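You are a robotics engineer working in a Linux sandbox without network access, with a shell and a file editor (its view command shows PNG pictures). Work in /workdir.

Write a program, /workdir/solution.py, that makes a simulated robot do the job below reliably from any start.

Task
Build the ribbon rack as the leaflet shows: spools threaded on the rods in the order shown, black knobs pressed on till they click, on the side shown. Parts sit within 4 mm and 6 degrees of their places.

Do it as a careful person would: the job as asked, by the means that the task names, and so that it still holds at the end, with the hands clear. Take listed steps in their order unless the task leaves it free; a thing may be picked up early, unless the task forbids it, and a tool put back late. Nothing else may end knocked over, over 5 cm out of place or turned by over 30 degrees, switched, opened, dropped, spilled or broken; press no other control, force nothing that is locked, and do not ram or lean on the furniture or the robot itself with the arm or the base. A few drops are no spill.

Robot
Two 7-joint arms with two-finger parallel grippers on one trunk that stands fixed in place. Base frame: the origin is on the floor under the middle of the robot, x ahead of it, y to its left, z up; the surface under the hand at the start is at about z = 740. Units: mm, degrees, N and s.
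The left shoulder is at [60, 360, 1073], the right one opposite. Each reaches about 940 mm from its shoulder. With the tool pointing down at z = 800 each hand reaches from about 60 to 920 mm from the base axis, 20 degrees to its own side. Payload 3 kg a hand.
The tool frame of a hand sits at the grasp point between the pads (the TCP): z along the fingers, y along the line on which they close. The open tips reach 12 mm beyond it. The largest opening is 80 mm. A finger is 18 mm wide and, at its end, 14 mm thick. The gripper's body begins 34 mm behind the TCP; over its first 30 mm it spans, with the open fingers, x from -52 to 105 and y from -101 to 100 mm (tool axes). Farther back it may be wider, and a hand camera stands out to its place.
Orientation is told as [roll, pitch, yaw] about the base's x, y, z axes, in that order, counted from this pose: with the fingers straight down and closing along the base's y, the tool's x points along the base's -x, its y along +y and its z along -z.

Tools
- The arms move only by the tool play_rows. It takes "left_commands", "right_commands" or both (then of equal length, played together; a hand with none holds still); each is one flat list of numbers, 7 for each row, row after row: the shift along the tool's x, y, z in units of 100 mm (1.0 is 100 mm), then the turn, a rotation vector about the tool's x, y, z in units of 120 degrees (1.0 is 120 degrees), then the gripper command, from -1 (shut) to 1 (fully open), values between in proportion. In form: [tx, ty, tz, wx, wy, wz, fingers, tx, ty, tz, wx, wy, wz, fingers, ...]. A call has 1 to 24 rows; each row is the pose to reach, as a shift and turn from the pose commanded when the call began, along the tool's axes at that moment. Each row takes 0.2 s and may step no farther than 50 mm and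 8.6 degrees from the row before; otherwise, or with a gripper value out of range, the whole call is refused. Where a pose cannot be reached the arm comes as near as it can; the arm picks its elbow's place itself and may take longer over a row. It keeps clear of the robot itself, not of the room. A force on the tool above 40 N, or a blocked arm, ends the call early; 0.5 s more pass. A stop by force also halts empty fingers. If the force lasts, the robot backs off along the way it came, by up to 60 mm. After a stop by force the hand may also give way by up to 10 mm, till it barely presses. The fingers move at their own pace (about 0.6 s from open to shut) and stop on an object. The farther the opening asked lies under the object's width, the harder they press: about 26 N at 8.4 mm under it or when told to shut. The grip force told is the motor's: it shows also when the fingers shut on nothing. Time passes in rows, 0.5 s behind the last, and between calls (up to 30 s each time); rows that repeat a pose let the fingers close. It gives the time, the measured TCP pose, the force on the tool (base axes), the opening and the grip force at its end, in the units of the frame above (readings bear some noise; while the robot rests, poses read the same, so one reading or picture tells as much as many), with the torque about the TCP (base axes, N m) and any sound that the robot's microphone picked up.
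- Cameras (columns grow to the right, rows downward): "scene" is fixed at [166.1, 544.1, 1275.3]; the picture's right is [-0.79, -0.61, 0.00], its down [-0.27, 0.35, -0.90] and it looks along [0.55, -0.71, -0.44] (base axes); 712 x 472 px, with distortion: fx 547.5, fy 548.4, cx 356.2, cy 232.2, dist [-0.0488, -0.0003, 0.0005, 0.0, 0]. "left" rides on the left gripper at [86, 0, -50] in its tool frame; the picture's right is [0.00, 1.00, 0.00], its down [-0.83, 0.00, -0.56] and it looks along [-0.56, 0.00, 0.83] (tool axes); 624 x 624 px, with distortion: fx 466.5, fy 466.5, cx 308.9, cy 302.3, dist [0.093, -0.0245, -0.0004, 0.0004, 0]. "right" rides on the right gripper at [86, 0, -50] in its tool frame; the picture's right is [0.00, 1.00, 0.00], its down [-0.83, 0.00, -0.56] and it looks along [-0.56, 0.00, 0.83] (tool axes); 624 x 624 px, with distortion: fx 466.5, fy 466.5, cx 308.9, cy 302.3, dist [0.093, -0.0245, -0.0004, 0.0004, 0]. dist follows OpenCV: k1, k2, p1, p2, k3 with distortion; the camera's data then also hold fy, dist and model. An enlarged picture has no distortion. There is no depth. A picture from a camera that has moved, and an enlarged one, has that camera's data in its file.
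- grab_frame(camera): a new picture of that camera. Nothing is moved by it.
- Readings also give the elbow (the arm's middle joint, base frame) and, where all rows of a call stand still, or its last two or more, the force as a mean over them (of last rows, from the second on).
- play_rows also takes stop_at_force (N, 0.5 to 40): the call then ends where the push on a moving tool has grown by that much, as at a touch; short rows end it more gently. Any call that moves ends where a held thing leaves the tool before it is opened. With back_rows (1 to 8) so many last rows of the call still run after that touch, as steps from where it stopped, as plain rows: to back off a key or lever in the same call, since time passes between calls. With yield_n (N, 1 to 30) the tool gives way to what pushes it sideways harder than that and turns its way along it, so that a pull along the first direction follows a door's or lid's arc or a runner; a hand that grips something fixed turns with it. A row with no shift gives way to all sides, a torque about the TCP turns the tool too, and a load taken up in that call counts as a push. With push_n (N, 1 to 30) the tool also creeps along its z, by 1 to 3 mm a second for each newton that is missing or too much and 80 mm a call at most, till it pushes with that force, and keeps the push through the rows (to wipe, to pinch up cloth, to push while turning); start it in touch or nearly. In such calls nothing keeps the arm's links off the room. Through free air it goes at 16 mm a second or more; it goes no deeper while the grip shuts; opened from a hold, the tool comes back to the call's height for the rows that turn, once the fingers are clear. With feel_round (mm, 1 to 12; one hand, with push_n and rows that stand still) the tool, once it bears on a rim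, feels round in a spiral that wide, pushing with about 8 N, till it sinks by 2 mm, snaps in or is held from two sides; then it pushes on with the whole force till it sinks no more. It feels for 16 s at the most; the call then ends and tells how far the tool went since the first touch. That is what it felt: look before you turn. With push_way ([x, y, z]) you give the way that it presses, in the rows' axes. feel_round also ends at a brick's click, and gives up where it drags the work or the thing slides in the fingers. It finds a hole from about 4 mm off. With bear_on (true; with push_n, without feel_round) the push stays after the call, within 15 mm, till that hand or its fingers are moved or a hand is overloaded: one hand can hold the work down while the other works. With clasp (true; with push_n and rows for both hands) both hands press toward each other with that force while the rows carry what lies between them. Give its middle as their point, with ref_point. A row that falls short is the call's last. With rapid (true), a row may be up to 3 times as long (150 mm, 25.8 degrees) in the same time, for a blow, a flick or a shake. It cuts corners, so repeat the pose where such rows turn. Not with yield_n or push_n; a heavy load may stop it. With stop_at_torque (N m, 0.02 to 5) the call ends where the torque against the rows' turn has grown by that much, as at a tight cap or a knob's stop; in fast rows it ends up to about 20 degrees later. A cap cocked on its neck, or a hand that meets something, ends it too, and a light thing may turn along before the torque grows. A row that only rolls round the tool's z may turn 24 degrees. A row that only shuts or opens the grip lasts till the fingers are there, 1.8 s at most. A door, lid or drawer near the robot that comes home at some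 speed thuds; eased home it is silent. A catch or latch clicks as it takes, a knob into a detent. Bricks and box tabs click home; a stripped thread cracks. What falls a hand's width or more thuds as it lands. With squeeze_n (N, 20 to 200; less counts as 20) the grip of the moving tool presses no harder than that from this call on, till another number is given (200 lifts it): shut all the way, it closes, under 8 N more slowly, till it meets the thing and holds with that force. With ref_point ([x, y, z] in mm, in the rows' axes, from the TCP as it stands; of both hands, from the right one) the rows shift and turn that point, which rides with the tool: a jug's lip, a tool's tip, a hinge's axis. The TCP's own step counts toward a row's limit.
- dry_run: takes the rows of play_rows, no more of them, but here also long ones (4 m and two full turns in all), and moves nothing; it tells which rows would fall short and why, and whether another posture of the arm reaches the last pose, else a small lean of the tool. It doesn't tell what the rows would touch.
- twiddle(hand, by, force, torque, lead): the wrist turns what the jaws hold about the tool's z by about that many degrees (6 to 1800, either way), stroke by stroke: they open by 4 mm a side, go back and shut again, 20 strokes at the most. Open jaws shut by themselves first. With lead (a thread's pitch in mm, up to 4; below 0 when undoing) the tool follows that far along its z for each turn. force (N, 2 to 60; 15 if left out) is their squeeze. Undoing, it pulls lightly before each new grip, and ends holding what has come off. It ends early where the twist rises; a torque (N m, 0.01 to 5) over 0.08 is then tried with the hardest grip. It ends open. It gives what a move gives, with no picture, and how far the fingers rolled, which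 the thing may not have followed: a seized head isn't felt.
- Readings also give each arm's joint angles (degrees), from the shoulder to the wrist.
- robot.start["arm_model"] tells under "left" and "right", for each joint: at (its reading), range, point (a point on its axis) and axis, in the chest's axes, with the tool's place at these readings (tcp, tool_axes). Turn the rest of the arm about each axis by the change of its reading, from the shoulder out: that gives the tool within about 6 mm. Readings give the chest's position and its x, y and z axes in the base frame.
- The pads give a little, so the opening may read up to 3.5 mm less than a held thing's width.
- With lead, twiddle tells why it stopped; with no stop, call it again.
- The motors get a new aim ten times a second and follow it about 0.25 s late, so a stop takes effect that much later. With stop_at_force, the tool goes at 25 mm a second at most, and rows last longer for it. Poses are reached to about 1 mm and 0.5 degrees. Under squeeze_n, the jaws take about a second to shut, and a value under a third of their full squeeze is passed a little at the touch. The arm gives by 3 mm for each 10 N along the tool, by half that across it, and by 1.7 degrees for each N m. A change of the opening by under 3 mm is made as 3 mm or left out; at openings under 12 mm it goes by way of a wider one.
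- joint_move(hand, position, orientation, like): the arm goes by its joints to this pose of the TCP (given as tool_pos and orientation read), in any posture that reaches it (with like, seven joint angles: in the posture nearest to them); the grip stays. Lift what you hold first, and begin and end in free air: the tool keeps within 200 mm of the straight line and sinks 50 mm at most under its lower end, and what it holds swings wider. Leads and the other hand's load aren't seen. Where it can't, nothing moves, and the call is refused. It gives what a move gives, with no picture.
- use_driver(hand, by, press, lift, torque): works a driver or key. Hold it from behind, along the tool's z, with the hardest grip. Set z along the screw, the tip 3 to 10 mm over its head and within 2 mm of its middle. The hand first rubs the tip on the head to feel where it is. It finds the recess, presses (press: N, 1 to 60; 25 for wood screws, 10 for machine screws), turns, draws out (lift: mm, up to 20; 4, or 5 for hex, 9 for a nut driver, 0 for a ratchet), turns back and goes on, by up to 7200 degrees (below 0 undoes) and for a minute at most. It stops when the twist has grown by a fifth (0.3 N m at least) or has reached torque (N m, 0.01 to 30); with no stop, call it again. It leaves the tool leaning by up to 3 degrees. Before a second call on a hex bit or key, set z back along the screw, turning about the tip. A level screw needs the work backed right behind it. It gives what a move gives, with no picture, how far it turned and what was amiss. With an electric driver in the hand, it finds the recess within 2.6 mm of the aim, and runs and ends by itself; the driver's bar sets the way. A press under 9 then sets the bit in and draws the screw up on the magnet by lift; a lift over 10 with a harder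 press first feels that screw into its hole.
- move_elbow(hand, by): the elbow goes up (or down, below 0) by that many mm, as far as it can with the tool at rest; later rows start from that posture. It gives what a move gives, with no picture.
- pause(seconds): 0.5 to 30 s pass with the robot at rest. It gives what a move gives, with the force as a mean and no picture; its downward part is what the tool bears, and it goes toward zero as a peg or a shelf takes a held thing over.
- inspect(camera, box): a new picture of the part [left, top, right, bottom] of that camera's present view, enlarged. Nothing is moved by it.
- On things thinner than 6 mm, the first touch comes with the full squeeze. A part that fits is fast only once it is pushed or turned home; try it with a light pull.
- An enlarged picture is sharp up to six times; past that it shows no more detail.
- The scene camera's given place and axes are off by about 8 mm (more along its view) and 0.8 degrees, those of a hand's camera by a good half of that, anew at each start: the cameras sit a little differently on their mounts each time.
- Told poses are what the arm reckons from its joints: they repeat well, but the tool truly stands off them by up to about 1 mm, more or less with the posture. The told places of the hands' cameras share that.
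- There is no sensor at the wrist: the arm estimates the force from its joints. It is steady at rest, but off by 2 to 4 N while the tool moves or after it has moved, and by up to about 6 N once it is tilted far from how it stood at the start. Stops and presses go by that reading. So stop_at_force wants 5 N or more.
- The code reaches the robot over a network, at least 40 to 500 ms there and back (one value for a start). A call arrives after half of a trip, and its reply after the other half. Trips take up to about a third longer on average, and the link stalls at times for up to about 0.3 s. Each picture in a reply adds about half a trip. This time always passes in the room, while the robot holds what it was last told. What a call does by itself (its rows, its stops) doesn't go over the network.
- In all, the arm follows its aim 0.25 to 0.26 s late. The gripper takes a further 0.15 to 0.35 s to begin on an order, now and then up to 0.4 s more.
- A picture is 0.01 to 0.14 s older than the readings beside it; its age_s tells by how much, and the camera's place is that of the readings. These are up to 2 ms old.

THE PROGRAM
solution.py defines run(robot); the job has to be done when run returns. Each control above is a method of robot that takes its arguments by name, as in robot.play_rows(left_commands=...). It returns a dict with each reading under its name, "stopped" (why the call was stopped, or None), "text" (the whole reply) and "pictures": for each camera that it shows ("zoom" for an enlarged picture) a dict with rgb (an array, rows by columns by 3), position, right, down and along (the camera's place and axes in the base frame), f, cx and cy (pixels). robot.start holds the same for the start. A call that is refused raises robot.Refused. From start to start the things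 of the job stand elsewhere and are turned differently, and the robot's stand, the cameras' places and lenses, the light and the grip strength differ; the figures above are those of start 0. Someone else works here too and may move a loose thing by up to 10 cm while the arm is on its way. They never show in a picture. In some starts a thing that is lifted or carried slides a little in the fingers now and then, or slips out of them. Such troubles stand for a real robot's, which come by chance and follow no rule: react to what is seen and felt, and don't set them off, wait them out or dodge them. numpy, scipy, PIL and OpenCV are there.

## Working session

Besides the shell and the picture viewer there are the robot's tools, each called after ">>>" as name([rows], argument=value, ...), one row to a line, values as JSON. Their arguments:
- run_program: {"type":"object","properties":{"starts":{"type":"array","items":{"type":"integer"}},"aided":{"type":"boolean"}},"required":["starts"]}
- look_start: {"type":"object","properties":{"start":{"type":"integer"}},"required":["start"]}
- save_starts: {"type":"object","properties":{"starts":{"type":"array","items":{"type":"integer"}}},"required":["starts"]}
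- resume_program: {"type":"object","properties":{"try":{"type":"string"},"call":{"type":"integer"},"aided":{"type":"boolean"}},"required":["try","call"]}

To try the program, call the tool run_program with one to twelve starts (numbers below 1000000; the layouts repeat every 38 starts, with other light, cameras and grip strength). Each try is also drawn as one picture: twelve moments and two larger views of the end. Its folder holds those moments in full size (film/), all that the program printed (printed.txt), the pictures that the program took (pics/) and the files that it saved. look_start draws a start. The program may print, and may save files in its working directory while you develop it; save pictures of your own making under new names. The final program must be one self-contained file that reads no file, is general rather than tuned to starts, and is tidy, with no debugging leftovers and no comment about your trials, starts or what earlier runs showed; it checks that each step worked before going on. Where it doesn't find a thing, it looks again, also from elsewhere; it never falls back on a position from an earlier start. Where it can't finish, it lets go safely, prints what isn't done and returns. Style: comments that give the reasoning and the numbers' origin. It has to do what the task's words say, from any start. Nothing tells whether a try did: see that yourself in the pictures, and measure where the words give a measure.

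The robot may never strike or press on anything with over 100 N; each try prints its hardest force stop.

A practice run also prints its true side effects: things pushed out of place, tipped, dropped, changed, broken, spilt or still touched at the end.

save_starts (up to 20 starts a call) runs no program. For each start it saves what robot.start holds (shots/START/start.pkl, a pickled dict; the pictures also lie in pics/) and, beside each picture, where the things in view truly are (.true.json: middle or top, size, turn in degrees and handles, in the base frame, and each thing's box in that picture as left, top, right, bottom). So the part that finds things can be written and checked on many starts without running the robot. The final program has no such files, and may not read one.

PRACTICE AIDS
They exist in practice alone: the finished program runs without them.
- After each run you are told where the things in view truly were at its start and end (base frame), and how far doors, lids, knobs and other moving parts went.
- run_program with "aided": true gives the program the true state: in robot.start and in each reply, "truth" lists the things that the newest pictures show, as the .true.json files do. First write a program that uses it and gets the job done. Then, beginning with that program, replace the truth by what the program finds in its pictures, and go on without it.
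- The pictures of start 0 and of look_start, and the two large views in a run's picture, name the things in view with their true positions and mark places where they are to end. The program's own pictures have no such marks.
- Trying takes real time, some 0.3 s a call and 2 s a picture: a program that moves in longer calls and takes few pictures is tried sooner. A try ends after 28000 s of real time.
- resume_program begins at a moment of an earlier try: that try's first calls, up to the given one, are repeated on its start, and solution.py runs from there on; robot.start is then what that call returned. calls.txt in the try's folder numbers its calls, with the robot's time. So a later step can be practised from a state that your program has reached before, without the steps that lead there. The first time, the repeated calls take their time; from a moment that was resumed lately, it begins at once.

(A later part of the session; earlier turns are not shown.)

```bash
cd /workdir && ls && wc -l src/*.py && cat src/p7_handling.py
```

```text
__pycache__
base.py
build.py
c1.py
c2.py
c3.py
cal6_0.npy
cal6_1.npy
crops.py
dims.py
e1.py
e2.py
e3.py
f1.py
f2.py
f3.py
g1.py
h1.py
h2.py
h3.py
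h4.py
k1.py
kin.py
ks.py
lay.py
lg.sh
lib.py
m1.py
m2.py
off.py
pics
plot.py
q1.py
q2.py
q3.py
q4.py
q5.py
q6.py
q7.py
room.py
runs
sheet.py
shots
show.py
solution.py
src
src_bak4
src_bak5
src_bak6
src_bak7
src_bak8
src_bak9
st.py
start0
sub.py
t1.py
t2.py
t3.py
t4.py
t5.py
t6.py
t7.py
t8.py
t9.py
tab.py
v
vis0.py
vs.py
why.py
x1.py
x10.py
x11.py
x2.py
x3.py
x30.py
x31.py
x4.py
x5.py
x6.py
x7.py
x8.py
x9.py
    85 src/dev.py
   187 src/p1_geometry.py
   175 src/p2_kit.py
   297 src/p3_arm.py
   442 src/p4_vision.py
   188 src/p5_ways.py
   408 src/p6_stock.py
   628 src/p7_handling.py
   436 src/p8_steps.py
  2846 total
# --------------------------------------------------------------------------
# Grips
# --------------------------------------------------------------------------

AWKWARD = 7.5       # a grip's cost; plain ones cost under 4, those at the edge of reach up to 7


@dataclass(eq=False)
class Grip:
    cost: float
    tool: np.ndarray      # the hand's pose in the part's frame
    opening: float
    width: float          # the part's, between the pads
    give: float = 4.5     # the pads give, so the opening may read that much under the width

    @property
    def for_letting_go(self):
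        """The fingers need to open less when they begin on the part."""
        return replace(self, opening=min(self.opening, self.width + 7))


def reaching_down(x, tips, yaw, lean):
    """The hand over (x, 0), with its fingertips' lowest corner at this height."""
    depth = 12 * np.cos(np.radians(lean)) + 9 * abs(np.sin(np.radians(lean)))
    return hand_pose((x, 0, tips + depth), yaw, lean)


def side_grips():
    """On solid wood with the palm clear of the tall end, best over the centre of gravity.

    A side that lies on its face can only be taken across its low end, from foot to shoulder.
    """
    grips = [Grip(cost + abs(lean) / 15, hand_pose(point, 0, lean), 34, 12)
             for cost, point in ((0, (13, 0, 93)), (4, (49, 0, 101)))
             for lean in (0, 10, 20, -10, -20, -30)]
    for (cost, x, width), roll, yaw, lean, tips in itertools.product(
            ((0, -19, 69.3), (2, -45, 66)), (90, -90), (0, 180), (0, 20, -20, 40, -40), (2, 5)):
        tool = shift(z=width / 2) @ turn('x', roll) @ reaching_down(x, tips - 6, yaw, lean)
        grips.append(Grip(AWKWARD + cost + abs(lean) / 20 + tips / 2, tool, OPEN, width))
    return grips


def rail_grips():
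    """Best taken toward its end under the camera, which then shows whether it has slid.

    The fingertips stay 2 mm above the mat.  The other grips only serve to get a rail out of
    a tight place (by its top edge, near an end, with the hand keeled over) or when it has toppled.
    """
    grips = []
    for x, lean, keel, (opening, tips) in itertools.product(
            (-12, 0, -28, 15, 30, -45, 45, -70, 70), (0, 14, 26, -15, -30, -42), (0, 12, -12),
            ((28, 2), (20, 2), (24, 14.2))):
        makeshift = (tips > 2) + (keel != 0) + (abs(x) > 30)
        cost = abs(lean) / 20 + abs(x + 12) / 20 + 3 * (x > 0) + (opening < 26)
        tips += (tips == 2) * abs(keel) / 12 * (1.5 + opening / 10)      # the lower finger's dip
        if not (keel and lean not in (0, -30)):
            tool = shift(z=tips) @ turn('x', keel) @ reaching_down(x, 0, 0, lean)
            grips.append(Grip(cost + AWKWARD * makeshift, tool, opening, 12))
    for (roll, width, height), x, lean, spare in itertools.product(
            ((90, 20, 12), (-90, 20, 12), (180, 12, 20)), (45, -45, 0, 72, -72),
            (0, 20, -20, -40), (16, 8)):
        tool = shift(z=10) @ turn('x', roll) @ reaching_down(x, 2 - height / 2, 0, lean)
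        cost = AWKWARD + abs(lean) / 20 + abs(abs(x) - 45) / 15 + (spare < 10)
        grips.append(Grip(cost, tool, width + spare, width))
    return grips


def spool_grips():
    """Across the rim, the fingertips 2.5 mm above its lower face.

    The steep leans turn a spool that has landed on its edge flat again.  Higher up, or 5 mm
    short of its middle, the pads still hold, which helps under the ledge.
    """
    return [Grip(cost + abs(lean) / 25 + 3 * (abs(lean) > 30) + (opening < 70),
                 shift(y=np.copysign(short, -lean)) @ reaching_down(0, tips - 10, 90, lean),
                 opening, 2 * SPOOL_RADIUS)
            for lean in (0, 12, 22, -15, -30, -45, -60, -75) for opening in (74, 65)
            for cost, tips, short in ((0, 2.5, 0), (2.5, 2.5, 5), (2, 8, 0), (4.5, 8, 5))]


def knob_grips():
    """Across the head, as deep as the ground allows, from any angle to the knob's axis.

    A lying knob has to be turned upright; at 50 degrees both ends of the way share that turn.
    Grips on its two ends or over its corners only serve to get it out of a tight place.
    """
    grips = [Grip(abs(abs(angle) - 50) / 40 + (angle < 0) + cost + (depth - 2.5) / 8,
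                  shift(z=8) @ turn('z', 90) @ turn('y', -angle) @ shift(z=-depth), opening, 24)
             for angle in range(-170, 181, 10) for depth in (2.5, 4.5, 6.5)
             for cost, opening in ((0, 40), (1, 32), (3, 28.5))]
    for (yaw, z, width), sign, half, lean, tips in itertools.product(
            ((0, 16, 32), (22, 16, 38), (45, 16, 38), (67, 7.5, 26)), (1, -1), (0, 180),
            (0, 20, -20, 40, -40, -55, -68), (-9, -3)):
        tool = shift(z=z) @ turn('x', 90) @ reaching_down(0, tips, sign * yaw + half, lean)
        cost = AWKWARD + abs(lean) / 20 + (tips > -9) + (yaw > 0)
        grips += [Grip(cost, tool, width + 9, width, 10)] if yaw or sign > 0 else []
    return grips


def rod_grips():
    """Across a spool near the middle; held by an end, a loaded rod droops out of the pads.

    The pads just fit on one spool.  Were they on two, one that slid would wrench the knob off.
    """
    return [Grip(cost + abs(abs(lean) - 90) / 10 + (lean > 0) + depth / 4 + (opening < 70),
                 hand_pose((0, 0, z), 90, lean) @ shift(z=-depth), opening, 2 * SPOOL_RADIUS)
            for cost, z in ((0, 82), (3, 102), (3, 62))
            for lean in (-90, -75, -60, -105, 90, 75, 105) for depth in (1, 5)
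            for opening in (72, 65)]


def rod_end_grips(z):
    """Half the pads on the head or knob at this end, clear of the side; enough to lead it."""
    return [Grip(abs(abs(lean) - 90) / 30 + depth / 4 + (opening < 35),
                 hand_pose((0, 0, z), 90, lean) @ shift(z=-depth), opening, 24)
            for lean in (-90, 90, -70, 70, -110, 110, -50, 50, -130, 130) for depth in (1, 5)
            for opening in (38, 31)]


def base_grips():
    """The base is too wide for the fingers, but their shut tips can press on it."""
    return [Grip(abs(x + 30) / 30 + abs(y) / 10 + abs(lean) / 15,
                 shift(y=y) @ reaching_down(x, BASE_TOP + 3, yaw, lean), 0, 0)
            for x in (-30, -60, 0) for y in (0, 20, -20) for yaw in (0, 90) for lean in (0, 15)]


GRIPS = {kind: sorted(grips(), key=lambda grip: grip.cost) for kind, grips in (
    ('base', base_grips), ('side', side_grips), ('rail', rail_grips), ('spool', spool_grips),
    ('knob', knob_grips), ('loaded rod', rod_grips))}
ROLLS = {'knob': (0, 15, -15, 30, -30), 'spool': (0, 20, -20),
         'loaded rod': (0, 20, -20, 35, -35, 48, -48)}


def likenesses(kind, at):
    """The poses that a part at this one cannot be told from, each with a cost for gripping so.

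    Grips on round parts close along x, so on a lying part x is best kept level.
    """
    if kind not in ROLLS:
        return [(0, at), (0, at @ turn('z', 180))] if kind == 'rail' else [(0, at)]
    axis = at[:3, 2]
    if abs(axis[2]) > 0.7:
        axes = [-axis if kind == 'spool' and axis[2] < 0 else axis]
        spins = [(0, spin) for spin in range(0, 360, 15)]
    else:
        axes = [axis, -axis] if kind == 'spool' else [axis]
        spins = [(abs(roll) / 30, roll + half) for roll in ROLLS[kind] for half in (0, 180)]
    return [(cost, axis_pose(at[:3, 3], axis) @ turn('z', spin))
            for cost, spin in spins for axis in axes]


# --------------------------------------------------------------------------
# Choosing a grip
# --------------------------------------------------------------------------

HOVER = 75.0        # this far back from a grip, the camera looks right at it
CLOSE = 40.0        # and from here the fingertips are still above the parts that lie flat
LIFT = 35.0         # clears a stand, a holder and the parts that lie flat

# How an arm gets to a part and away with it: its posture drawn back along the fingers, its
# posture with the part lifted, and the shift that lifts it.
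Station = namedtuple('Station', 'cost back above lift')
Choice = namedtuple('Choice', 'cost part at arm grip station', defaults=[None] * 5)


def hand_gap(tool, end, opening, things):
    """The hand's least gap to the things, up to 15 mm, on the straight way from a grip."""
    gap = 15.0
    for share in (0, 0.2, 0.4, 0.7, 1):
        if gap > 0:
            gap = min(gap, hand_clearance(blend(tool, end, share), opening, things))
    return gap


def fingers_gap(tool, opening, things):
    """The same for the way along the fingers."""
    return hand_gap(tool, tool @ shift(z=-HOVER), opening, things)


class Grasping(Stock):
    """Finds the grips that serve at both ends of a part's way."""

    def __init__(self, robot):
        super().__init__(robot)
        self.failed = []      # the tool's poses in the grips that went wrong

    def above_ground(self, *but):
        return [thing for thing in self.things(*but) if thing.kind not in GROUND]

    def station(self, arm, part, at, grip, rise, extra=(), other_joints=None):
        """Can the arm grip the part at this pose, coming along the fingers, and lift it?"""
        tool, around = at @ grip.tool, self.above_ground(part) + [*extra]
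        ground = [thing for thing in self.furniture if thing.kind in GROUND]
        itself, caution = Thing(part.kind, at), arm.caution
        if (tool[2, 2] > 0.3
                or hand_clearance(tool, grip.opening, ground + [itself]) < 1.2 * caution):
            return None
        postures = list(arm.choices(tool, arm.joints, int(3 / caution)))
        gap_in = fingers_gap(tool, grip.opening, around) if postures else 0
        if gap_in < 2 * caution:
            return None
        lifts = [shift(z=rise)]
        # Under the ledge, or at the edge of reach, a free part may yet come out along the fingers.
        slanting = tool[:3, 2] * rise / min(tool[2, 2], -0.5)
        if all(clearance(itself.skin + share * slanting, 0, around) > 2 for share in (0, 0.5, 1)):
            lifts.append(shift(*slanting))
        other_joints = arm.partner.parked if other_joints is None else other_joints
        for detour, lift in enumerate(lifts):
            gap = min(gap_in, hand_gap(tool, lift @ tool, grip.width, around))
            for joints in postures if gap > 2 * caution else ():
                way = [joints] + [arm.follow(joints, end)
                                  for end in (tool @ shift(z=-HOVER), lift @ tool)]
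                if all(q is not None
                       and self.arm_gap(arm, q, ground + around, other_joints) > 8 * caution
                       for q in way):
                    cost = np.mean([arm.awkwardness(q) for q in way]) + 3 * (1 - gap / 15) ** 2
                    return Station(cost + detour + self.mistrust(tool), *way[1:], lift)
        return None

    def mistrust(self, tool):
        """A grip like one that has failed costs more, so that another is tried."""
        changes = [untwist(inv(tool) @ failed) for failed in self.failed]
        return 2.5 * sum(np.abs(change).max() < 20 for change in changes)

    def best_station(self, arm, part, grip, places, rise, limit=np.inf, extra=()):
        """The easiest of some places (cost, pose) for a part so held, if any is under the limit."""
        best = Choice(limit)
        for cost, at in sorted(((cost + more, at) for cost, place in places
                                for more, at in likenesses(part.kind, place)),
                               key=lambda place: place[0]):
            station = cost < best.cost - 0.3 and self.station(arm, part, at, grip, rise, extra)
            if station and cost + station.cost < best.cost:
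                best = Choice(cost + station.cost, part, at, arm, grip, station)
        return best if best.arm else Choice(np.inf)

    def placing(self, part, places, rise):
        """A function that tells what it costs an arm to bring the part there with a grip."""
        return functools.cache(lambda arm, grip: self.best_station(
            arm, part, grip.for_letting_go, places, rise).cost)

    def best_grip(self, part, onward, extra=(), grips=None):
        """The easiest way to take the part, given the cost of going on with each grip."""
        best = Choice(np.inf)
        for grip, arm in itertools.product(grips or GRIPS[part.kind], self.arms):
            taking = self.best_station(arm, part, grip, [(grip.cost, part.at)], LIFT, best.cost,
                                       extra)
            if taking.arm and taking.cost + onward(arm, grip) < best.cost:
                best = taking._replace(cost=taking.cost + onward(arm, grip))
        return best

    def is_stuck(self, part):
        return self.best_grip(part, lambda arm, grip: 0).arm is None

    def counter_grips(self, part, arm, grip, placing):
        """How the other hand could take a board so held and place it, as (grip, likeness)."""
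        for other, (_, like) in itertools.product(GRIPS[part.kind], likenesses(part.kind, shift())):
            tool = like @ other.tool
            if (other.cost < AWKWARD
                    and fingers_gap(tool, other.opening, hand_things(grip.tool, grip.width)) > 5
                    and fingers_gap(grip.tool, grip.opening, hand_things(tool, other.width)) > 5
                    and placing(arm.partner, other) < np.inf):
                yield other, like

    def best_meeting(self, giver, placing):
        """Where in mid-air a board is best passed on: the giver's posture, the taker's choice.

        The choice's pose counts from the board's own, which may yet change a little.
        """
        part, taker, things = giver.held, giver.partner, self.things()
        grips = list(itertools.islice(self.counter_grips(part, giver, giver.grip, placing), 5))
        posture, best = None, Choice(np.inf)
        # Low and beside the rack is best, in case it falls again.
        for (cost, y, z), yaw, roll in itertools.product(
                ((0, 230, 130), (0, -230, 130), (1, 200, 210), (1, -200, 210), (3, 0, 250)),
                range(0, 360, 30), range(0, 360, 45)):
            at = (self.mat.at @ flat_pose(-130, y, z, yaw) @ turn('x', roll)
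                  @ shift(*-middle_of(part.kind)))
            tool = at @ inv(part.place)
< truncated lines 373-419 >
...  choice.part.at = choice.at
        if arm.gap > opening + 3:
            arm.set_fingers(opening)
        self.failed.append(choice.at @ choice.grip.tool)      # till the way there has worked
        self.travel(arm, choice.station.back)
        self.failed.pop()
        if arm.gap < opening - 3:
            arm.set_fingers(opening)

    def advance(self, arm, part, tool, short=0.0):
        """Move the fingers up to so far short of a grip, feeling for anything in their way."""
        goal = tool @ shift(z=-short)
        if (arm.play(goal, step=25, stop_at_force=TOUCH, rest=1)
                or np.linalg.norm(arm.tool[:3, 3] - goal[:3, 3]) > 3):
            self.give_up(arm, tool, f'the fingers met something on their way to the {part.name}')

    def give_up(self, arm, tool, why):
        self.failed.append(tool)
        arm.glide(tool @ shift(z=-HOVER), step=15)
        raise Trouble(why)

    def shut_on(self, arm, part, grip):
        arm.set_fingers(0)
        if not -grip.give < arm.gap - grip.width < 1.5:
            arm.set_fingers(grip.opening)
            self.give_up(arm, arm.aim, f'the fingers did not shut squarely on the {part.name}')
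        part.join(arm)
        arm.held, arm.grip, arm.held_gap = part, grip, arm.gap

    def take(self, choice):
        """Shut the fingers on a part."""
        _, part, _, arm, grip, _ = choice
        log('pick', part.name, arm.side, 'cost', round(choice.cost, 1), untwist(grip.tool).round(), grip.opening, 'tool z', (choice.at @ grip.tool)[:3, 2].round(2), 't', arm.reading['t'])  #DBG
        self.park(arm.partner)
        part.haunts['taken from'] = part.at
        self.approach(choice)
        # Someone may move things at any time, so look on arrival and again just short of the part.
        for short, doubt in ((CLOSE, 1.0), (0, 0.4)):
            view, planned = arm.look(), part.at @ grip.tool
            if not self.confirm(part, view, doubt * np.array(SPREADS[part.kind])):
                self.failed.append(planned)
                self.lose(part)
                self.take_stock(view)
                raise Trouble(f'the {part.name} is not where it was')
            self.take_stock(view, part)
            tool = part.at @ grip.tool
            if (np.abs(untwist(inv(planned) @ tool)).max() > 10
                    or fingers_gap(tool, grip.opening, self.above_ground(part)) < 0.5):
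                self.failed.append(planned)
                raise Trouble(f'the {part.name} does not lie as it seemed to')
            self.advance(arm, part, tool, short)
        self.shut_on(arm, part, grip)

    def pick(self, choice):
        """Take a part and lift it."""
        part, arm = choice.part, choice.arm
        self.take(choice)
        if part.kind == 'loaded rod' and part.at[2, 2] > 0.9:      # it sinks in its spools
            part.at = raised(part.at, -SPOOL_PLAY)
        if arm.rows(self.way_out(arm, choice.station.lift)):
            raise Trouble(f'the {part.name} met something as it was lifted')
        self.check_hold(arm, arm.look())

    def way_out(self, arm, lift):
        """The poses by which a part is lifted.

        A rod that is held upright by its spools hangs loose in them, so it is tipped over in the
        same move, as far as there is room; best so that the fingers come to point down.
        """
        way = [blend(arm.aim, lift @ arm.aim, k / 3) for k in (1, 2, 3)]
        if arm.held.kind != 'loaded rod' or abs(arm.held.at[2, 2]) < 0.9:
            return way
        things, down = self.obstacles(arm), -np.sign(arm.aim[2, 0])
        for count, (axis, sign) in itertools.product(
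                (7, 5, 3), (('y', down), ('z', 1), ('z', -1), ('y', -down))):
            poses = [raised(way[-1] @ turn(axis, 7.5 * k * sign), 4 * k)
                     for k in range(1, count + 1)]
            joints = arm.joints
            if all((joints := arm.follow(joints, T)) is not None
                   and self.gap_at(arm, joints, things) > 5 for T in poses):
                log('TIP', count, axis, sign * down)  #DBG
                return way + poses
        log('TIP none')  #DBG
        return way

    def hand_over(self, giver, placing):
        """Pass a board to the other hand, which can then stand it upright."""
        posture, choice = self.best_meeting(giver, placing)
        _, part, like, taker, grip, _ = choice
        if taker is None:
            raise Trouble(f'the {giver.held.name} cannot be passed to the other hand')
        log('hand over', part.name, 'cost', round(choice.cost, 1), untwist(grip.tool).round(), 'at', giver.links(posture)[0][:3, 2:].T.round(2).tolist())  #DBG
        self.travel(giver, posture)
        self.check_hold(giver, giver.look())
        self.approach(choice._replace(at=part.at @ like))
        self.advance(taker, part, part.at @ grip.tool)
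        self.shut_on(taker, part, grip)
        self.let_go(giver)
        self.check_hold(taker, taker.look())
        self.park(giver)
        return taker

    def find(self, parts, home):
        """Those of the parts whose places are known, after looking for the others."""
        for part in parts:
            part.haunts['bound for'] = home
            if part in self.astray:
                self.seek(part)
        if all(part in self.astray for part in parts):
            raise Trouble(f'the {parts[0].name} is nowhere to be seen')
        return [part for part in parts if part in self.parts]

    def fetch(self, parts, places, rise):
        """Get one of the parts into a hand that can take it to one of the places."""
        placings = {part: self.placing(part, places, rise) for part in parts}

        def worth(part):
            def onward(arm, grip):
                cost = placings[part](arm, grip)
                if cost == np.inf and part.kind in BOARDS:
                    if any(self.counter_grips(part, arm, grip, placings[part])):
                        return 2 * AWKWARD
                return cost
            return self.best_grip(part, onward)

        for arm in self.arms:
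            if arm.held and arm.held not in parts:
                self.lay_down(arm)
        if not any(arm.held for arm in self.arms):
            self.pick(self.choose(parts, worth))
        arm = next(arm for arm in self.arms if arm.held)
        if arm.held.kind in BOARDS and placings[arm.held](arm, arm.grip) == np.inf:
            return self.hand_over(arm, placings[arm.held])
        return arm

    def choose(self, parts, worth):
        """The best grip.  An awkward one is a risk too, so first make room if that helps much."""
        for last in (False, False, False, True):
            choices = {part: worth(part) for part in parts if part in self.parts}
            order = sorted(choices, key=lambda part: choices[part].cost)
            best = choices[order[0]] if order else Choice(np.inf)
            log('costs', [round(float(c.cost), 2) for c in choices.values()])  #DBG
            if last or best.cost < AWKWARD or not any(
                    self.make_room(part, worth, best.cost - 3) for part in order):
                break
        if best.arm is None:
            for part in order if parts[0].kind in SMALL_PARTS else ():
                self.lose(part)      # it may not lie as it seemed to, so look for it anew
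            raise Trouble(f'no grip takes the {parts[0].name} to its place')
        return best

    def make_room(self, part, worth, limit):
        """Move the part, or a neighbour, so that its worth (a cost) gets under the limit."""
        if part.kind in SMALL_PARTS and self.move_aside(part, worth, limit):
            return True
        stuck = self.is_stuck(part)
        for other in self.things(part):
            if (other.kind in SMALL_PARTS and not other.carrier
                    and clearance(other.skin, 0, [part], 100) < 100):
                self.parts.remove(other)
                helps = not self.is_stuck(part) and (stuck or worth(part).cost < limit)
                self.parts.append(other)
                if helps and self.move_aside(other, keep_out=[Thing('elbow room', part.at)]):
                    return True
        return False

    def move_aside(self, part, worth=None, limit=np.inf, keep_out=()):
        """Lay the part down elsewhere, if that brings its worth under the limit."""
        if self.is_stuck(part):
            return False
        before, places = part.at, []
        for count, (cost, part.at) in enumerate(self.free_places(part, keep_out)[:40]):
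            later = worth(part).cost if worth else 0
            places += [(cost + later, part.at)] if later < limit else []
            if len(places) == 10 or count == 15 and not places:
                break
        part.at = before
        choice = self.best_grip(part, self.placing(part, places, LIFT))
        log('aside', part.name, len(places), round(choice.cost, 2))  #DBG
        if choice.arm:
            self.pick(choice)
            self.put_down(choice.arm, places)
        return choice.arm is not None

    def put_down(self, arm, places):
        part, at = arm.held, self.bring(arm, places, LIFT)
        view = arm.look()
        self.check_hold(arm, view)
        self.take_stock(view)
        if not self.best_station(arm, part, arm.present_grip, [(0, at)], LIFT).arm:
            raise Trouble(f'the place for the {part.name} is no longer free')
        self.hold_at(arm, blend(part.at, at, 0.7), step=15, stop_at_force=TOUCH)
        self.hold_at(arm, raised(at, -1.5), step=3, stop_at_force=TOUCH)
        self.let_go(arm)
        part.at = at
        if not self.confirm(part, arm.look()):
            self.lose(part)

    def lay_down(self, arm):
        """Get rid of the held part: at a free place or, failing that, right under the hand."""
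        part = arm.held
        places = self.free_places(part)[:40]
        if self.best_station(arm, part, arm.present_grip, places, LIFT).arm:
            self.put_down(arm, places)
        else:
            self.hold_at(arm, raised(part.at, BENCH_Z - part.skin[:, 2].min()), stop_at_force=7)
            self.let_go(arm)
            self.lose(part)

    def hold_at(self, arm, at, **options):
        """Move the held part to this pose; tells whether it met something on the way."""
        return arm.play(at @ inv(arm.held.place), rest=1, **options)

    def check_hold(self, arm, view):
        """See how the part lies in the fingers now; it may have slid or turned on the pads."""
        part, before = arm.held, arm.held.place
        kind, end = part.kind, shift()
        # The pads leave a part free to slide along the tool's x and z, and to turn about its y.
        searches = [((0,), (2, 0.7, 2, 0.5, 2, 0.5)), ((0,), (7, 0.7, 7, 1, 12, 1))]
        if kind in BOARDS and abs(before[1, 1]) > 0.7:      # edge-on, that does not show
            searches = [((0,), (0.02, 0.7, 0.02, 0.5, 0.02, 0.5))]
        if kind == 'loaded rod':      # it has play in its spools, so go by the end under the camera
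            kind, end = 'knob', max(end, KNOB_PLACE, key=lambda end: (before @ end)[0, 3])
            searches = [((0,), (2, 0.7, 1, 0.01, 2, 2)),
                        (range(-40, 21, 10), (6, 0.7, 4, 0.01, 12, 2))]
        for slides, spread in searches:
            fits = [(0.5 if kind == part.kind else FALLEN, before)]
            for slide in slides:
                twin = Thing(kind, view.tool @ shift(slide) @ before @ end)
                support = fit(twin, view, [], spread, view.tool).support
                fits.append((support, inv(view.tool) @ twin.at @ inv(end)))
                log('   hold', part.name, 'support', round(support, 2), 'moved', untwist(fits[-1][1] @ inv(before)).round(2))  #DBG
            part.place = max(fits, key=lambda found: found[0])[1]
            if part.place is not before:
                return

    def tie(self, view):
        """Each arm errs by about 1 mm, so shift a view till it shows the rack where it is known."""
        known = self.base.at
        if self.confirm(self.base, view, (1.5, 1.5, 1.5, 0.2, 0.2, 0.4)):
            view.tool = known @ inv(self.base.at) @ view.tool
        self.base.at = known
        return view

    def watch(self, arm):
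        """Have the other camera look at a held board's face, which shows how far it has slid."""
        part, before = arm.held, arm.held.place
        yaws = [heading(arm.tool[:3, 1]) + half + aside
                for aside in (0, 25, -25, 45, -45, 60, -60) for half in (0, 180)]
        views = itertools.chain(*(self.views_of(part.middle, distance, yaws, (55, 45, 68))
                                  for distance in (280, 380)))
        for view in itertools.islice(views, 1):
            edges = fit(part, self.tie(view), self.in_the_way(), (6, 0.3, 4, 0.1, 3, 0.1), arm.tool)
            log('   WATCH', part.name, 'support', round(edges.support, 2), 'share', round(edges.share, 2), 'moved', untwist(part.place @ inv(before)).round(2))  #DBG
            if edges.support < LIKELY:
                part.place = before

    def bring(self, arm, places, rise):
        """Carry the held part to above the easiest of the places, and return its pose there."""
        best = self.best_station(arm, arm.held, arm.present_grip, places, rise)
        if best.arm is None:
            raise Trouble(f'as it lies in the fingers, the {arm.held.name} cannot reach its place')
        self.travel(arm, best.station.above)
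        return best.at

    def let_go(self, arm):
        """Open the fingers and draw them back."""
        if arm.held.carrier is arm:
            arm.held.join(None)
        arm.held = None
        arm.set_fingers(arm.grip.for_letting_go.opening)
        arm.glide(arm.aim @ shift(z=-HOVER), step=15)

    def recover(self, lay_down):
        """Get the hands clear after trouble, and find out where a part that fell has gone."""
        fallen = []
        for arm in self.arms:
            arm.wait(1.5)      # lets the fingers shut and a fallen part come to rest
            if arm.has_dropped:
                fallen.append(arm.held)
                self.lose(arm.held)
                arm.held = None
                arm.set_fingers(arm.gap + 12)      # in case a corner of it is still caught
            self.get_clear(arm)
        for part in fallen:
            self.seek(part)
        for arm in self.arms:
            if arm.held and lay_down:
                self.lay_down(arm)

    def persist(self, step, *args):
        """Repeat a step, which checks its own result, till it is done."""
        for attempt in range(TRIES):
            try:
                if attempt:      # a part that has failed twice gets a new grip
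                    self.recover(lay_down=attempt % 2 == 0)
                return step(*args)
            except (Trouble, self.robot.Refused) as trouble:
                print(f'Trouble: {trouble}.')
                log('TROUBLE', trouble)  #DBG
                last = trouble
        raise last
```

```bash
cd /workdir && cat src/p8_steps.py
```

```text
# --------------------------------------------------------------------------
# The leaflet's steps
# --------------------------------------------------------------------------

# How far the rack may stand from where it was last seen, after being worked on.
NUDGED = (1.5, 1.5, 0.4, 0.1, 0.1, 0.5)
# The arms reach all of the rack only with the base's front edge drawn up to the rods' holders,
# which begin at -156 on the mat.
WORKING_EDGE = -152.0
FIRM = 32.0            # N; push fits take up to 25, and the force reading errs by some
CLICK = ('snap', 'click')      # how the microphone tells that a knob is home
# No finger fits between a rod's spools and the rail beside them, so a rod is let go in or just
# over the mouths of its notches: so far toward the rack's low end, and so high.
ROD_RELEASES = ((0, 12), (2, 17), (4, 21), (6, 26), (7, 31), (8, 36), (8, 41))
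# Where to feel for a rod's tip, whose bevel forgives a good millimetre: a lattice that reaches
# farthest along the camera's line of sight (x), since a picture tells range worst.
FEELERS = sorted(((1.8 * (i + j / 2), 1.56 * j, 0) for i in range(-4, 5) for j in range(-2, 3)),
                 key=lambda offset: np.hypot(offset[0], 1.5 * offset[1]))[:17]


def is_home(part, at):
    """The task allows 4 mm and 6 degrees, and a picture errs a little.

    A loaded rod is harder to see, but it has no play: an end that is out lies 19 mm too high.
    """
    return part.is_at(at, *((6, 5) if part.kind == 'loaded rod' else (3.2, 4.5)))


class Builder(Handling):
    def build(self, parts, carrier, place, set_in):
        """Have one of the parts set in at its place, unless one lies there; check the result."""
        home = carrier.at @ place
        parts = self.find([part for part in parts if part.carrier in (None, *self.arms)
                           or is_home(part, home)], home)
        there = [part for part in parts
                 if part.carrier not in self.arms and is_home(part, home)]
        astride = [part for part in parts      # in the way of any other
                   if clearance(part.skin, 0, [Thing(part.kind, home)]) < 10]
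        part = there[0] if there else set_in(astride or parts, carrier, place)
        if self.has_heard('pop'):
            raise Trouble('a knob has come off its rod')
        part.join(None)
        (self.see_in_rack if carrier is self.base else self.see_on_rod)(part, carrier, place)
        part.join(carrier)

    def has_heard(self, *words):
        """Was there such a sound since the last knob was set on?"""
        return any(word in sound for sound in self.robot.heard for word in words)

    def height_left(self, arm, at):
        """How far the held part is above this pose."""
        return arm.held.at[2, 3] - at[2, 3]

    def sight_rack(self, arm):
        """See the held part and the rack in one picture, so that the arm's errors cancel."""
        view = arm.look()
        self.check_hold(arm, view)
        self.see_rack(view)

    def see_rack(self, view):
        base = self.base
        before = base.at = flat_pose(*base.at[:2, 3], MAT_Z, heading(base.at[:3, 0]))
        if all(self.confirm(base, view, spread) is False for spread in (NUDGED, None)):
            self.find_rack(view)
            if not base.is_at(before, 3, 3):
                raise Trouble('the base has been moved')

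    def find_rack(self, view):
        views = itertools.chain([view], self.overviews(self.arms))
        if not any(self.find_base(view, heading(self.base.at[:3, 0])) for view in views):
            raise Trouble('the base is nowhere to be seen')

    def see_in_rack(self, part, base, place):
        """Look at the rack from aslant, and from more sides while the part's fit is in doubt."""
        turns = (50, -50, 90, -90, 20, -20) if part.kind == 'side' else (0, 45, -45, 90, -90, 20)
        yaws, start = np.add(turns, heading(base.at[:3, 0])), inv(base.at) @ part.at
        views, support = [], 1
        for doubt, view in zip((1.5, 4, 8), self.views_of(part.middle, 230, yaws)):
            (self.tie if views else self.see_rack)(view)
            views.append(view)
            part.at = base.at @ start
            support = joint_support(
                fit_views(part, views, self.in_the_way(), np.repeat([doubt, doubt / 2], 3)))
            log('FIT', part.name, len(views), 'support', round(support, 2), untwist(inv(base.at @ place) @ part.at).round(1), is_home(part, base.at @ place), truth_of(view.arm, part.name[-3:]))  #DBG
            if support > FALLEN and is_home(part, base.at @ place):
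                return
        part.witnesses = views
        if support <= FALLEN:
            self.lose(part)
        raise Trouble(f'the {part.name} is not seen to have gone home')

    # ---- steps 1 and 2

    def working_pose(self):
        """The base squared to the mat, the way it lies; it looks the same from both ends."""
        yaw = 90 * round(heading((inv(self.mat.at) @ self.base.at)[:3, 0]) / 90)
        return self.mat.at @ flat_pose(WORKING_EDGE + (87 if yaw % 180 else 102), 0, 0, yaw)

    def room_to_roll(self, part):
        """How far a knob that lies on the mat can roll before it leaves that, up to 12 mm."""
        head, way = carry(part.at, (0, 0, 7)), np.cross(part.at[:3, 2], Z_AXIS)
        if part.kind != 'knob' or self.level_at(head) < MAT_Z:
            return np.inf
        return min((abs(length) for length in range(-12, 13)
                    if self.level_at(head + length * way) < MAT_Z), default=np.inf)

    def clear_working_place(self):
        """Move away what lies where the base is to go, or could not be taken beside the rack.

        First come knobs on the mat's very edge, which the least jolt sends off the bench.
        """
        for part in list(self.astray):
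            self.seek(part)
        goal = self.working_pose()
        swept = [Thing('base', blend(self.base.at, goal, k / 2)) for k in range(3)]
        to_come = swept[-1:] + [Thing('loaded rod', rod.at) for rod in self.rods]
        to_come += [Thing('side', goal @ place) for place in SIDE_PLACES.values()]
        to_come += [Thing('rail', goal @ place) for place in RAIL_PLACES.values()]
        small_parts = [part for part in self.parts if part.kind in SMALL_PARTS]
        for part in sorted(small_parts, key=self.room_to_roll):
            top = self.rods[0].at @ (KNOB_PLACE if part.kind == 'knob' else shift(z=ROD_LENGTH))
            placing = self.placing(part, [(0, top)], LIFT)

            def worth(part):
                return self.best_grip(part, placing, to_come)

            if part not in self.parts:
                continue
            if clearance(part.skin, 0, swept) < 22:
                self.move_aside(part, keep_out=swept + to_come)
            elif self.room_to_roll(part) < np.inf:
                self.move_aside(part, worth, np.inf, swept + to_come)
            elif part.kind != 'rail' and clearance(part.skin, 0, to_come, 120) < 120:
                cost = worth(part).cost
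                log('later', part.name, round(cost, 1))  #DBG
                if cost > AWKWARD:
                    self.move_aside(part, worth, cost - 3, swept + to_come)

    def sides_in_order(self):
        """The first side goes into the base where it lies, the second at the working place."""
        slots = self.base.at @ SIDE_PLACES['right'], self.working_pose() @ SIDE_PLACES['left']
        return min(itertools.permutations(self.named('side')), key=lambda sides: sum(
            min(self.best_grip(side, self.placing(side, [(0, slot)], 50)).cost, 4 * AWKWARD)
            + np.linalg.norm(side.middle - slot[:3, 3]) / 200 for side, slot in zip(sides, slots)))

    def draw_out_base(self):
        """Press on the base and draw it toward the working place; the pads grip best."""
        base = self.base
        for arm in self.arms:
            if arm.held:
                self.lay_down(arm)
        way = shift(*0.7 * (self.working_pose() - base.at)[:3, 3])
        choice = self.best_grip(base, self.placing(base, [(0, way @ base.at)], LIFT))
        arm = choice.arm
        if arm is None:
            raise Trouble('no hand gets at the base')
        log('DRAW', arm.side, untwist(choice.grip.tool).round(), way[:3, 3].round())  #DBG
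        self.park(arm.partner)
        self.approach(choice)
        self.see_rack(arm.look())
        self.advance(arm, base, base.at @ choice.grip.tool)
        arm.play(raised(arm.aim, -8), step=1, stop_at_force=6)
        arm.play(way @ arm.aim, step=3, rest=1, push_n=7)
        arm.play(arm.aim @ shift(z=-HOVER), step=15, rest=1)
        arm.note(arm.reading)      # the pushing has shifted the robot's aim
        base.at = way @ base.at
        self.find_rack(arm.look())

    def set_side(self, sides, base, place):
        """A slot is only 1 mm longer than a side, so set one corner in first and then level it."""
        room = [thing for thing in self.furniture if thing.kind == 'room']
        if clearance(carry(base.at @ place, SKINS['side']), 0, room) < 14:      # under the ledge
            self.draw_out_base()
        arm = self.fetch(sides, [(0, base.at @ place)], 50)
        side = arm.held
        self.bring(arm, [(0, base.at @ place)], 50)
        self.sight_rack(arm)

        def tip(x, z, angle, across=0, step=2):
            corner = base.at @ place @ shift(x - 90, across, z)
            return self.hold_at(arm, corner @ turn('y', -angle) @ shift(x=90), step=step,
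                                stop_at_force=TOUCH)

        # The side's foot is tapered and forgives 2.3 mm across the slot.
        for attempt, (inset, across) in enumerate(((6, 0), (10, 0), (10, 3), (10, -3))):
            tip(inset, 22, 3.5, step=20)
            self.sight_rack(arm)
            if attempt == 1:
                self.watch(arm)
            if not (tip(inset, 18, 3.5, across) or tip(inset, 8.5, 3.5, across)):
                tip(3 - inset, 8.5, 3.5, across)      # up to the slot's end
                x = carry(inv(base.at @ place) @ side.at, (-90, 0, 0))[0] + 90
                if not tip(x, 8, 0, across):
                    tip(x, -6, 0, across)
            left = self.height_left(arm, base.at @ place)
            log('SIDE left', inset, across, round(left, 1))  #DBG
            if left < 6:      # on the slot's rim it would stand 14 high
                break
            arm.glide(raised(arm.tool, 24 - left), step=10)
        else:
            raise Trouble('the side does not go into its slot')
        self.slide_base(arm)
        self.let_go(arm)
        side.at = base.at @ place
        return side

    def slide_base(self, arm):
        """The side in its slot serves as a handle to bring the base to the working place."""
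        self.see_rack(arm.look())
        goal, held = self.working_pose(), inv(self.base.at) @ arm.tool
        if not self.base.is_at(goal, 6, 2):
            try:
                arm.play(raised(goal @ held, 1), step=4, turn_step=1.5, rest=1, stop_at_force=20)
            finally:
                self.base.at = arm.tool @ inv(held)
            log('SLIDE', untwist(inv(goal) @ self.base.at).round(1))  #DBG

    # ---- step 3

    def across_sides(self, place):
        """Move a place that spans the rack to suit the sides, which have play in their slots."""
        x, _, z = place[:3, 3]
        ends = [carry(side.place, (x, 0, z - SLOT_FLOOR)) for side in self.named('side')]
        right, left = sorted(ends, key=lambda end: end[1])
        middle = (left + right) / 2
        return flat_pose(*middle[:2], 0, heading(left - right) - 90) @ shift(x=-x) @ place

    def set_rail(self, rails, base, place):
        arm = self.fetch(rails, [(0, base.at @ place)], 35)
        rail, place = arm.held, inv(base.at) @ self.bring(arm, [(0, base.at @ place)], 35)
        self.sight_rack(arm)
        # The bevels forgive 1.5 mm either way, so steps of 2 miss nothing.
        for attempt, offset in enumerate([(0, 0), (0, 0), (0, 2), (0, -2), (2, 0), (-2, 0)]):
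            if attempt < 2:
                self.hold_at(arm, raised(base.at @ place, 19), step=15, stop_at_force=TOUCH)
                self.sight_rack(arm)
            if attempt == 1:
                self.watch(arm)
            seat = base.at @ shift(*offset) @ self.across_sides(place)
            if not self.hold_at(arm, raised(seat, 12), step=10, stop_at_force=TOUCH):
                self.hold_at(arm, raised(seat, -8), step=2, stop_at_force=TOUCH)
            left = self.height_left(arm, seat)
            log('RAIL left', offset, round(left, 1))  #DBG
            if abs(left) < 2.5:      # caught on an edge it would stand 6 to 8 high
                break
            arm.glide(raised(arm.tool, 16 - min(left, 6)), step=10)
            if left < 0:
                self.lay_down(arm)
                raise Trouble('the rail has sunk past its seat')
        else:      # left alone it may yet drop in, or else it shows what is amiss
            self.hold_at(arm, base.at @ self.across_sides(place), step=2, stop_at_force=TOUCH)
        self.let_go(arm)
        rail.at = base.at @ self.across_sides(place)
        return rail

    # ---- steps 4 and 5

    def lower_onto(self, arm, rod, place, above, below):
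        """Lower the held part from above the rod's tip to just under its place on the rod."""
        for count, offset in enumerate(FEELERS[:1] + FEELERS):
            if count < 2:
                view = arm.look()
                self.check_hold(arm, view)
                self.confirm(rod, view, (1.5, 1.5, 0.7, 0.4, 0.4, 0.01))
            sight = turn('z', heading(rod.middle - view.pose[:3, 3]))
            goal = shift(*carry(sight, offset)) @ rod.at @ place
            self.hold_at(arm, raised(goal, above), step=20)
            self.hold_at(arm, raised(goal, -below), step=3, stop_at_force=7)
            left = self.height_left(arm, goal)
            log('ONTO', arm.held.name, np.round(offset, 1), round(left, 1))  #DBG
            if left < 5:
                return
            arm.glide(raised(arm.tool, above + 3 + 10 * (count == 0) - left), step=15)
        raise Trouble(f'the {arm.held.name} does not go on the rod')

    def see_on_rod(self, part, rod, place):
        """Check that a part which was let go has come to lie at its place on the rod."""
        near = self.nearest_arms(part.middle)[0]
        views = itertools.chain([near.look()], self.views_of(part.middle, 200, (0, 40, -40)))
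        for view in itertools.islice(views, 3):
            there = self.confirm(part, view, (1.2, 1.2, 2, 1, 1, 0.01))
            there, part.at = there and part.is_at(rod.at @ place, 5, 10), rod.at @ place
            if there:
                return
        self.lose(part)
        raise Trouble(f'the {part.name} is not on the rod')

    def thread(self, spools, rod, place):
        """Slide a spool down the rod as far as the palm allows, and let it sink from there."""
        low = max(ROD_LENGTH - 32, place[2, 3] + 1)
        clear, places = ROD_LENGTH + 15 - low, [(0, rod.at @ shift(z=low))]
        arm = self.fetch(spools, places, clear + 40)
        spool = arm.held
        self.lower_onto(arm, rod, inv(rod.at) @ self.bring(arm, places, clear + 40), clear, 0)
        self.let_go(arm)
        spool.at = rod.at @ place
        return spool

    def set_knob(self, knobs, rod, place):
        """The socket slides freely over the rod's last 11 mm, but for the very last one."""
        places = [(0, rod.at @ place)]
        arm = self.fetch(knobs, places, 35)
        knob, place = arm.held, inv(rod.at) @ self.bring(arm, places, 35)
        self.robot.heard.clear()
        self.lower_onto(arm, rod, place, 15, 2)
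        self.let_go(arm)
        knob.at = rod.at @ place
        return knob

    def press_knob(self, rod):
        """Push with the shut fingertips, since a knob slides in the grip from about 18 N on."""
        top = carry(rod.at, (0, 0, LOADED_LENGTH))
        poses = [hand_pose(top + (0, 0, 12 + CLOSE), yaw) for yaw in (0, 30, -30, 60, -60)]
        for arm in self.nearest_arms(top):
            if not self.has_heard(*CLICK) and self.go_to(arm, poses):
                arm.set_fingers(0)
                above = arm.aim
                arm.glide(above @ shift(z=CLOSE - 4), step=20, stop_at_force=TOUCH)
                # The arm gives by 3 mm for each 10 N.
                arm.play(above @ shift(z=CLOSE + 14), step=1, stop_at_force=FIRM)
                log('PRESS', arm.tool[2, 3] - 12 - top[2], arm.reading[arm.side + '_force'], self.robot.heard)  #DBG
                arm.glide(above, step=20)
                break
        if not self.has_heard(*CLICK):
            raise Trouble('the knob has not clicked')
        # From here on rod, spools and knob are one part.
        self.parts = [part for part in self.parts if part.carrier is not rod]
        rod.kind = rod.name = 'loaded rod'

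    def ease_in(self, rod, home):
        """Lead a rod that lies on the sides into its notches, best by its higher end.

        Tells whether there was a grip for that.
        """
        places = [((up - 4) / 8, raised(home, up)) for up in (4, 12, 17)]
        for end in sorted((0, LOADED_LENGTH), key=lambda z: -carry(rod.at, (0, 0, z))[2]):
            choice = self.best_grip(rod, self.placing(rod, places, LIFT), grips=rod_end_grips(end))
            log('EASE', end, round(choice.cost, 1))  #DBG
            if choice.arm:
                break
        else:
            return False
        arm = choice.arm
        self.take(choice)
        goal = self.best_station(arm, rod, arm.present_grip, places, LIFT).at
        if goal is not None:
            # The pads square the rod to the rack, while its other end stays where it rests.
            arm.play(raised(arm.aim, 4), stop_at_force=TOUCH)
            height = max(carry(rod.at, (0, 0, end))[2] - goal[2, 3], 0)
            self.hold_at(arm, raised(goal, height), step=3, turn_step=2, stop_at_force=TOUCH)
            self.hold_at(arm, goal, step=3, stop_at_force=7)
            rod.at = home
        self.let_go(arm)
        return True

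    def lay_rod(self, rods, base, place):
        rod, home = rods[0], base.at @ self.across_sides(place)
        if not rod.carrier and rod.is_at(home, 45, 20) and self.ease_in(rod, home):
            return rod
        places = [((up - 12) / 8, base.at @ shift(-forward, 0, up) @ place)
                  for forward, up in ROD_RELEASES]
        arm = self.fetch(rods, places, 75)
        release = inv(base.at) @ self.bring(arm, places, 75)
        lift = rod.at[:3, 3] - carry(base.at, release[:3, 3])
        # The flanges' bevels lead the necks into the notches from 3 mm to either side.
        for along in (0, 2.5, -2.5):
            for share in (0.6, 0.3, 0):
                self.sight_rack(arm)
                goal = base.at @ shift(y=along) @ self.across_sides(release)
                if self.hold_at(arm, shift(*share * lift) @ goal, step=8 if share else 3,
                                stop_at_force=7):
                    break
            left = self.height_left(arm, goal)
            log('ROD left', along, round(left, 1), release[:3, 3].round(1), lift.round())  #DBG
            if left < 6:
                break
            arm.glide(shift(*lift / 2) @ arm.tool, step=10)
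        else:
            raise Trouble('the rod has not found its notches')
        self.let_go(arm)
        rod.at = base.at @ self.across_sides(place)
        return rod

    # ---- the whole job

    def steps(self):
        """The steps in the leaflet's order, as (what it is, method, arguments)."""
        # If the base lies crosswise, its right slot is the nearer one.
        frame = [(f'the {which} side', self.build, ([side], self.base, place, self.set_side))
                 for (which, place), side in zip(SIDE_PLACES.items(), self.sides_in_order())]
        frame += [(f'the {which} rail', self.build,
                   (self.named('rail'), self.base, place, self.set_rail))
                  for which, place in RAIL_PLACES.items()]
        # Once the sides have left their stands, parts that were hemmed in can be moved too.
        clearing = ('making room', self.clear_working_place, ())
        steps = [clearing, *frame[:2], clearing, *frame[2:]]
        for (which, colours), rod in zip(SPOOL_ORDER.items(), self.rods):
            for count, colour in enumerate(colours):
                place = shift(z=KNOB_LENGTH + SPOOL_HEIGHT * (count + 0.5))
                steps.append((f'the {colour} spool', self.build,
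                              (self.named(colour), rod, place, self.thread)))
            steps += [(f'setting the {which} knob on', self.build,
                       (self.named('knob'), rod, KNOB_PLACE, self.set_knob)),
                      (f'pressing the {which} knob home', self.press_knob, (rod,)),
                      (f'the {which} rod', self.build,
                       ([rod], self.base, ROD_PLACES[which], self.lay_rod))]
            frame.append(steps[-1])
        # Later work may have disturbed earlier work, so go over the rack once more.
        return steps + [('checking ' + name, *step) for name, *step in frame[:-1]]

    def finish(self):
        """Put down whatever is still held, and take both hands away from the work."""
        self.recover(lay_down=True)
        for arm in self.arms:
            self.park(arm)


def run(robot):
    builder = Builder(robot)
    left_to_do = ['the whole rack']
    try:
        builder.persist(builder.first_look)
        steps = builder.steps()
        left_to_do = [name for name, _, _ in steps]
        builder._order = [steps[k][2][0][0] for k in (1, 2)]; checkpoint(builder, 0)  #DBG
        for _, step, arguments in steps:
            builder.persist(step, *arguments)
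            left_to_do.pop(0)
            checkpoint(builder, len(steps) - len(left_to_do))  #DBG
    except Exception as reason:      # whatever it is, the hands still have to let go
        log(__import__('traceback').format_exc())  #DBG
        print(f'Not done, since {reason}:', ', '.join(left_to_do) + '.')
    try:
        builder.persist(builder.finish)
    except (Trouble, robot.Refused) as reason:
        print(f'Not done, since {reason}: taking the hands away.')
```

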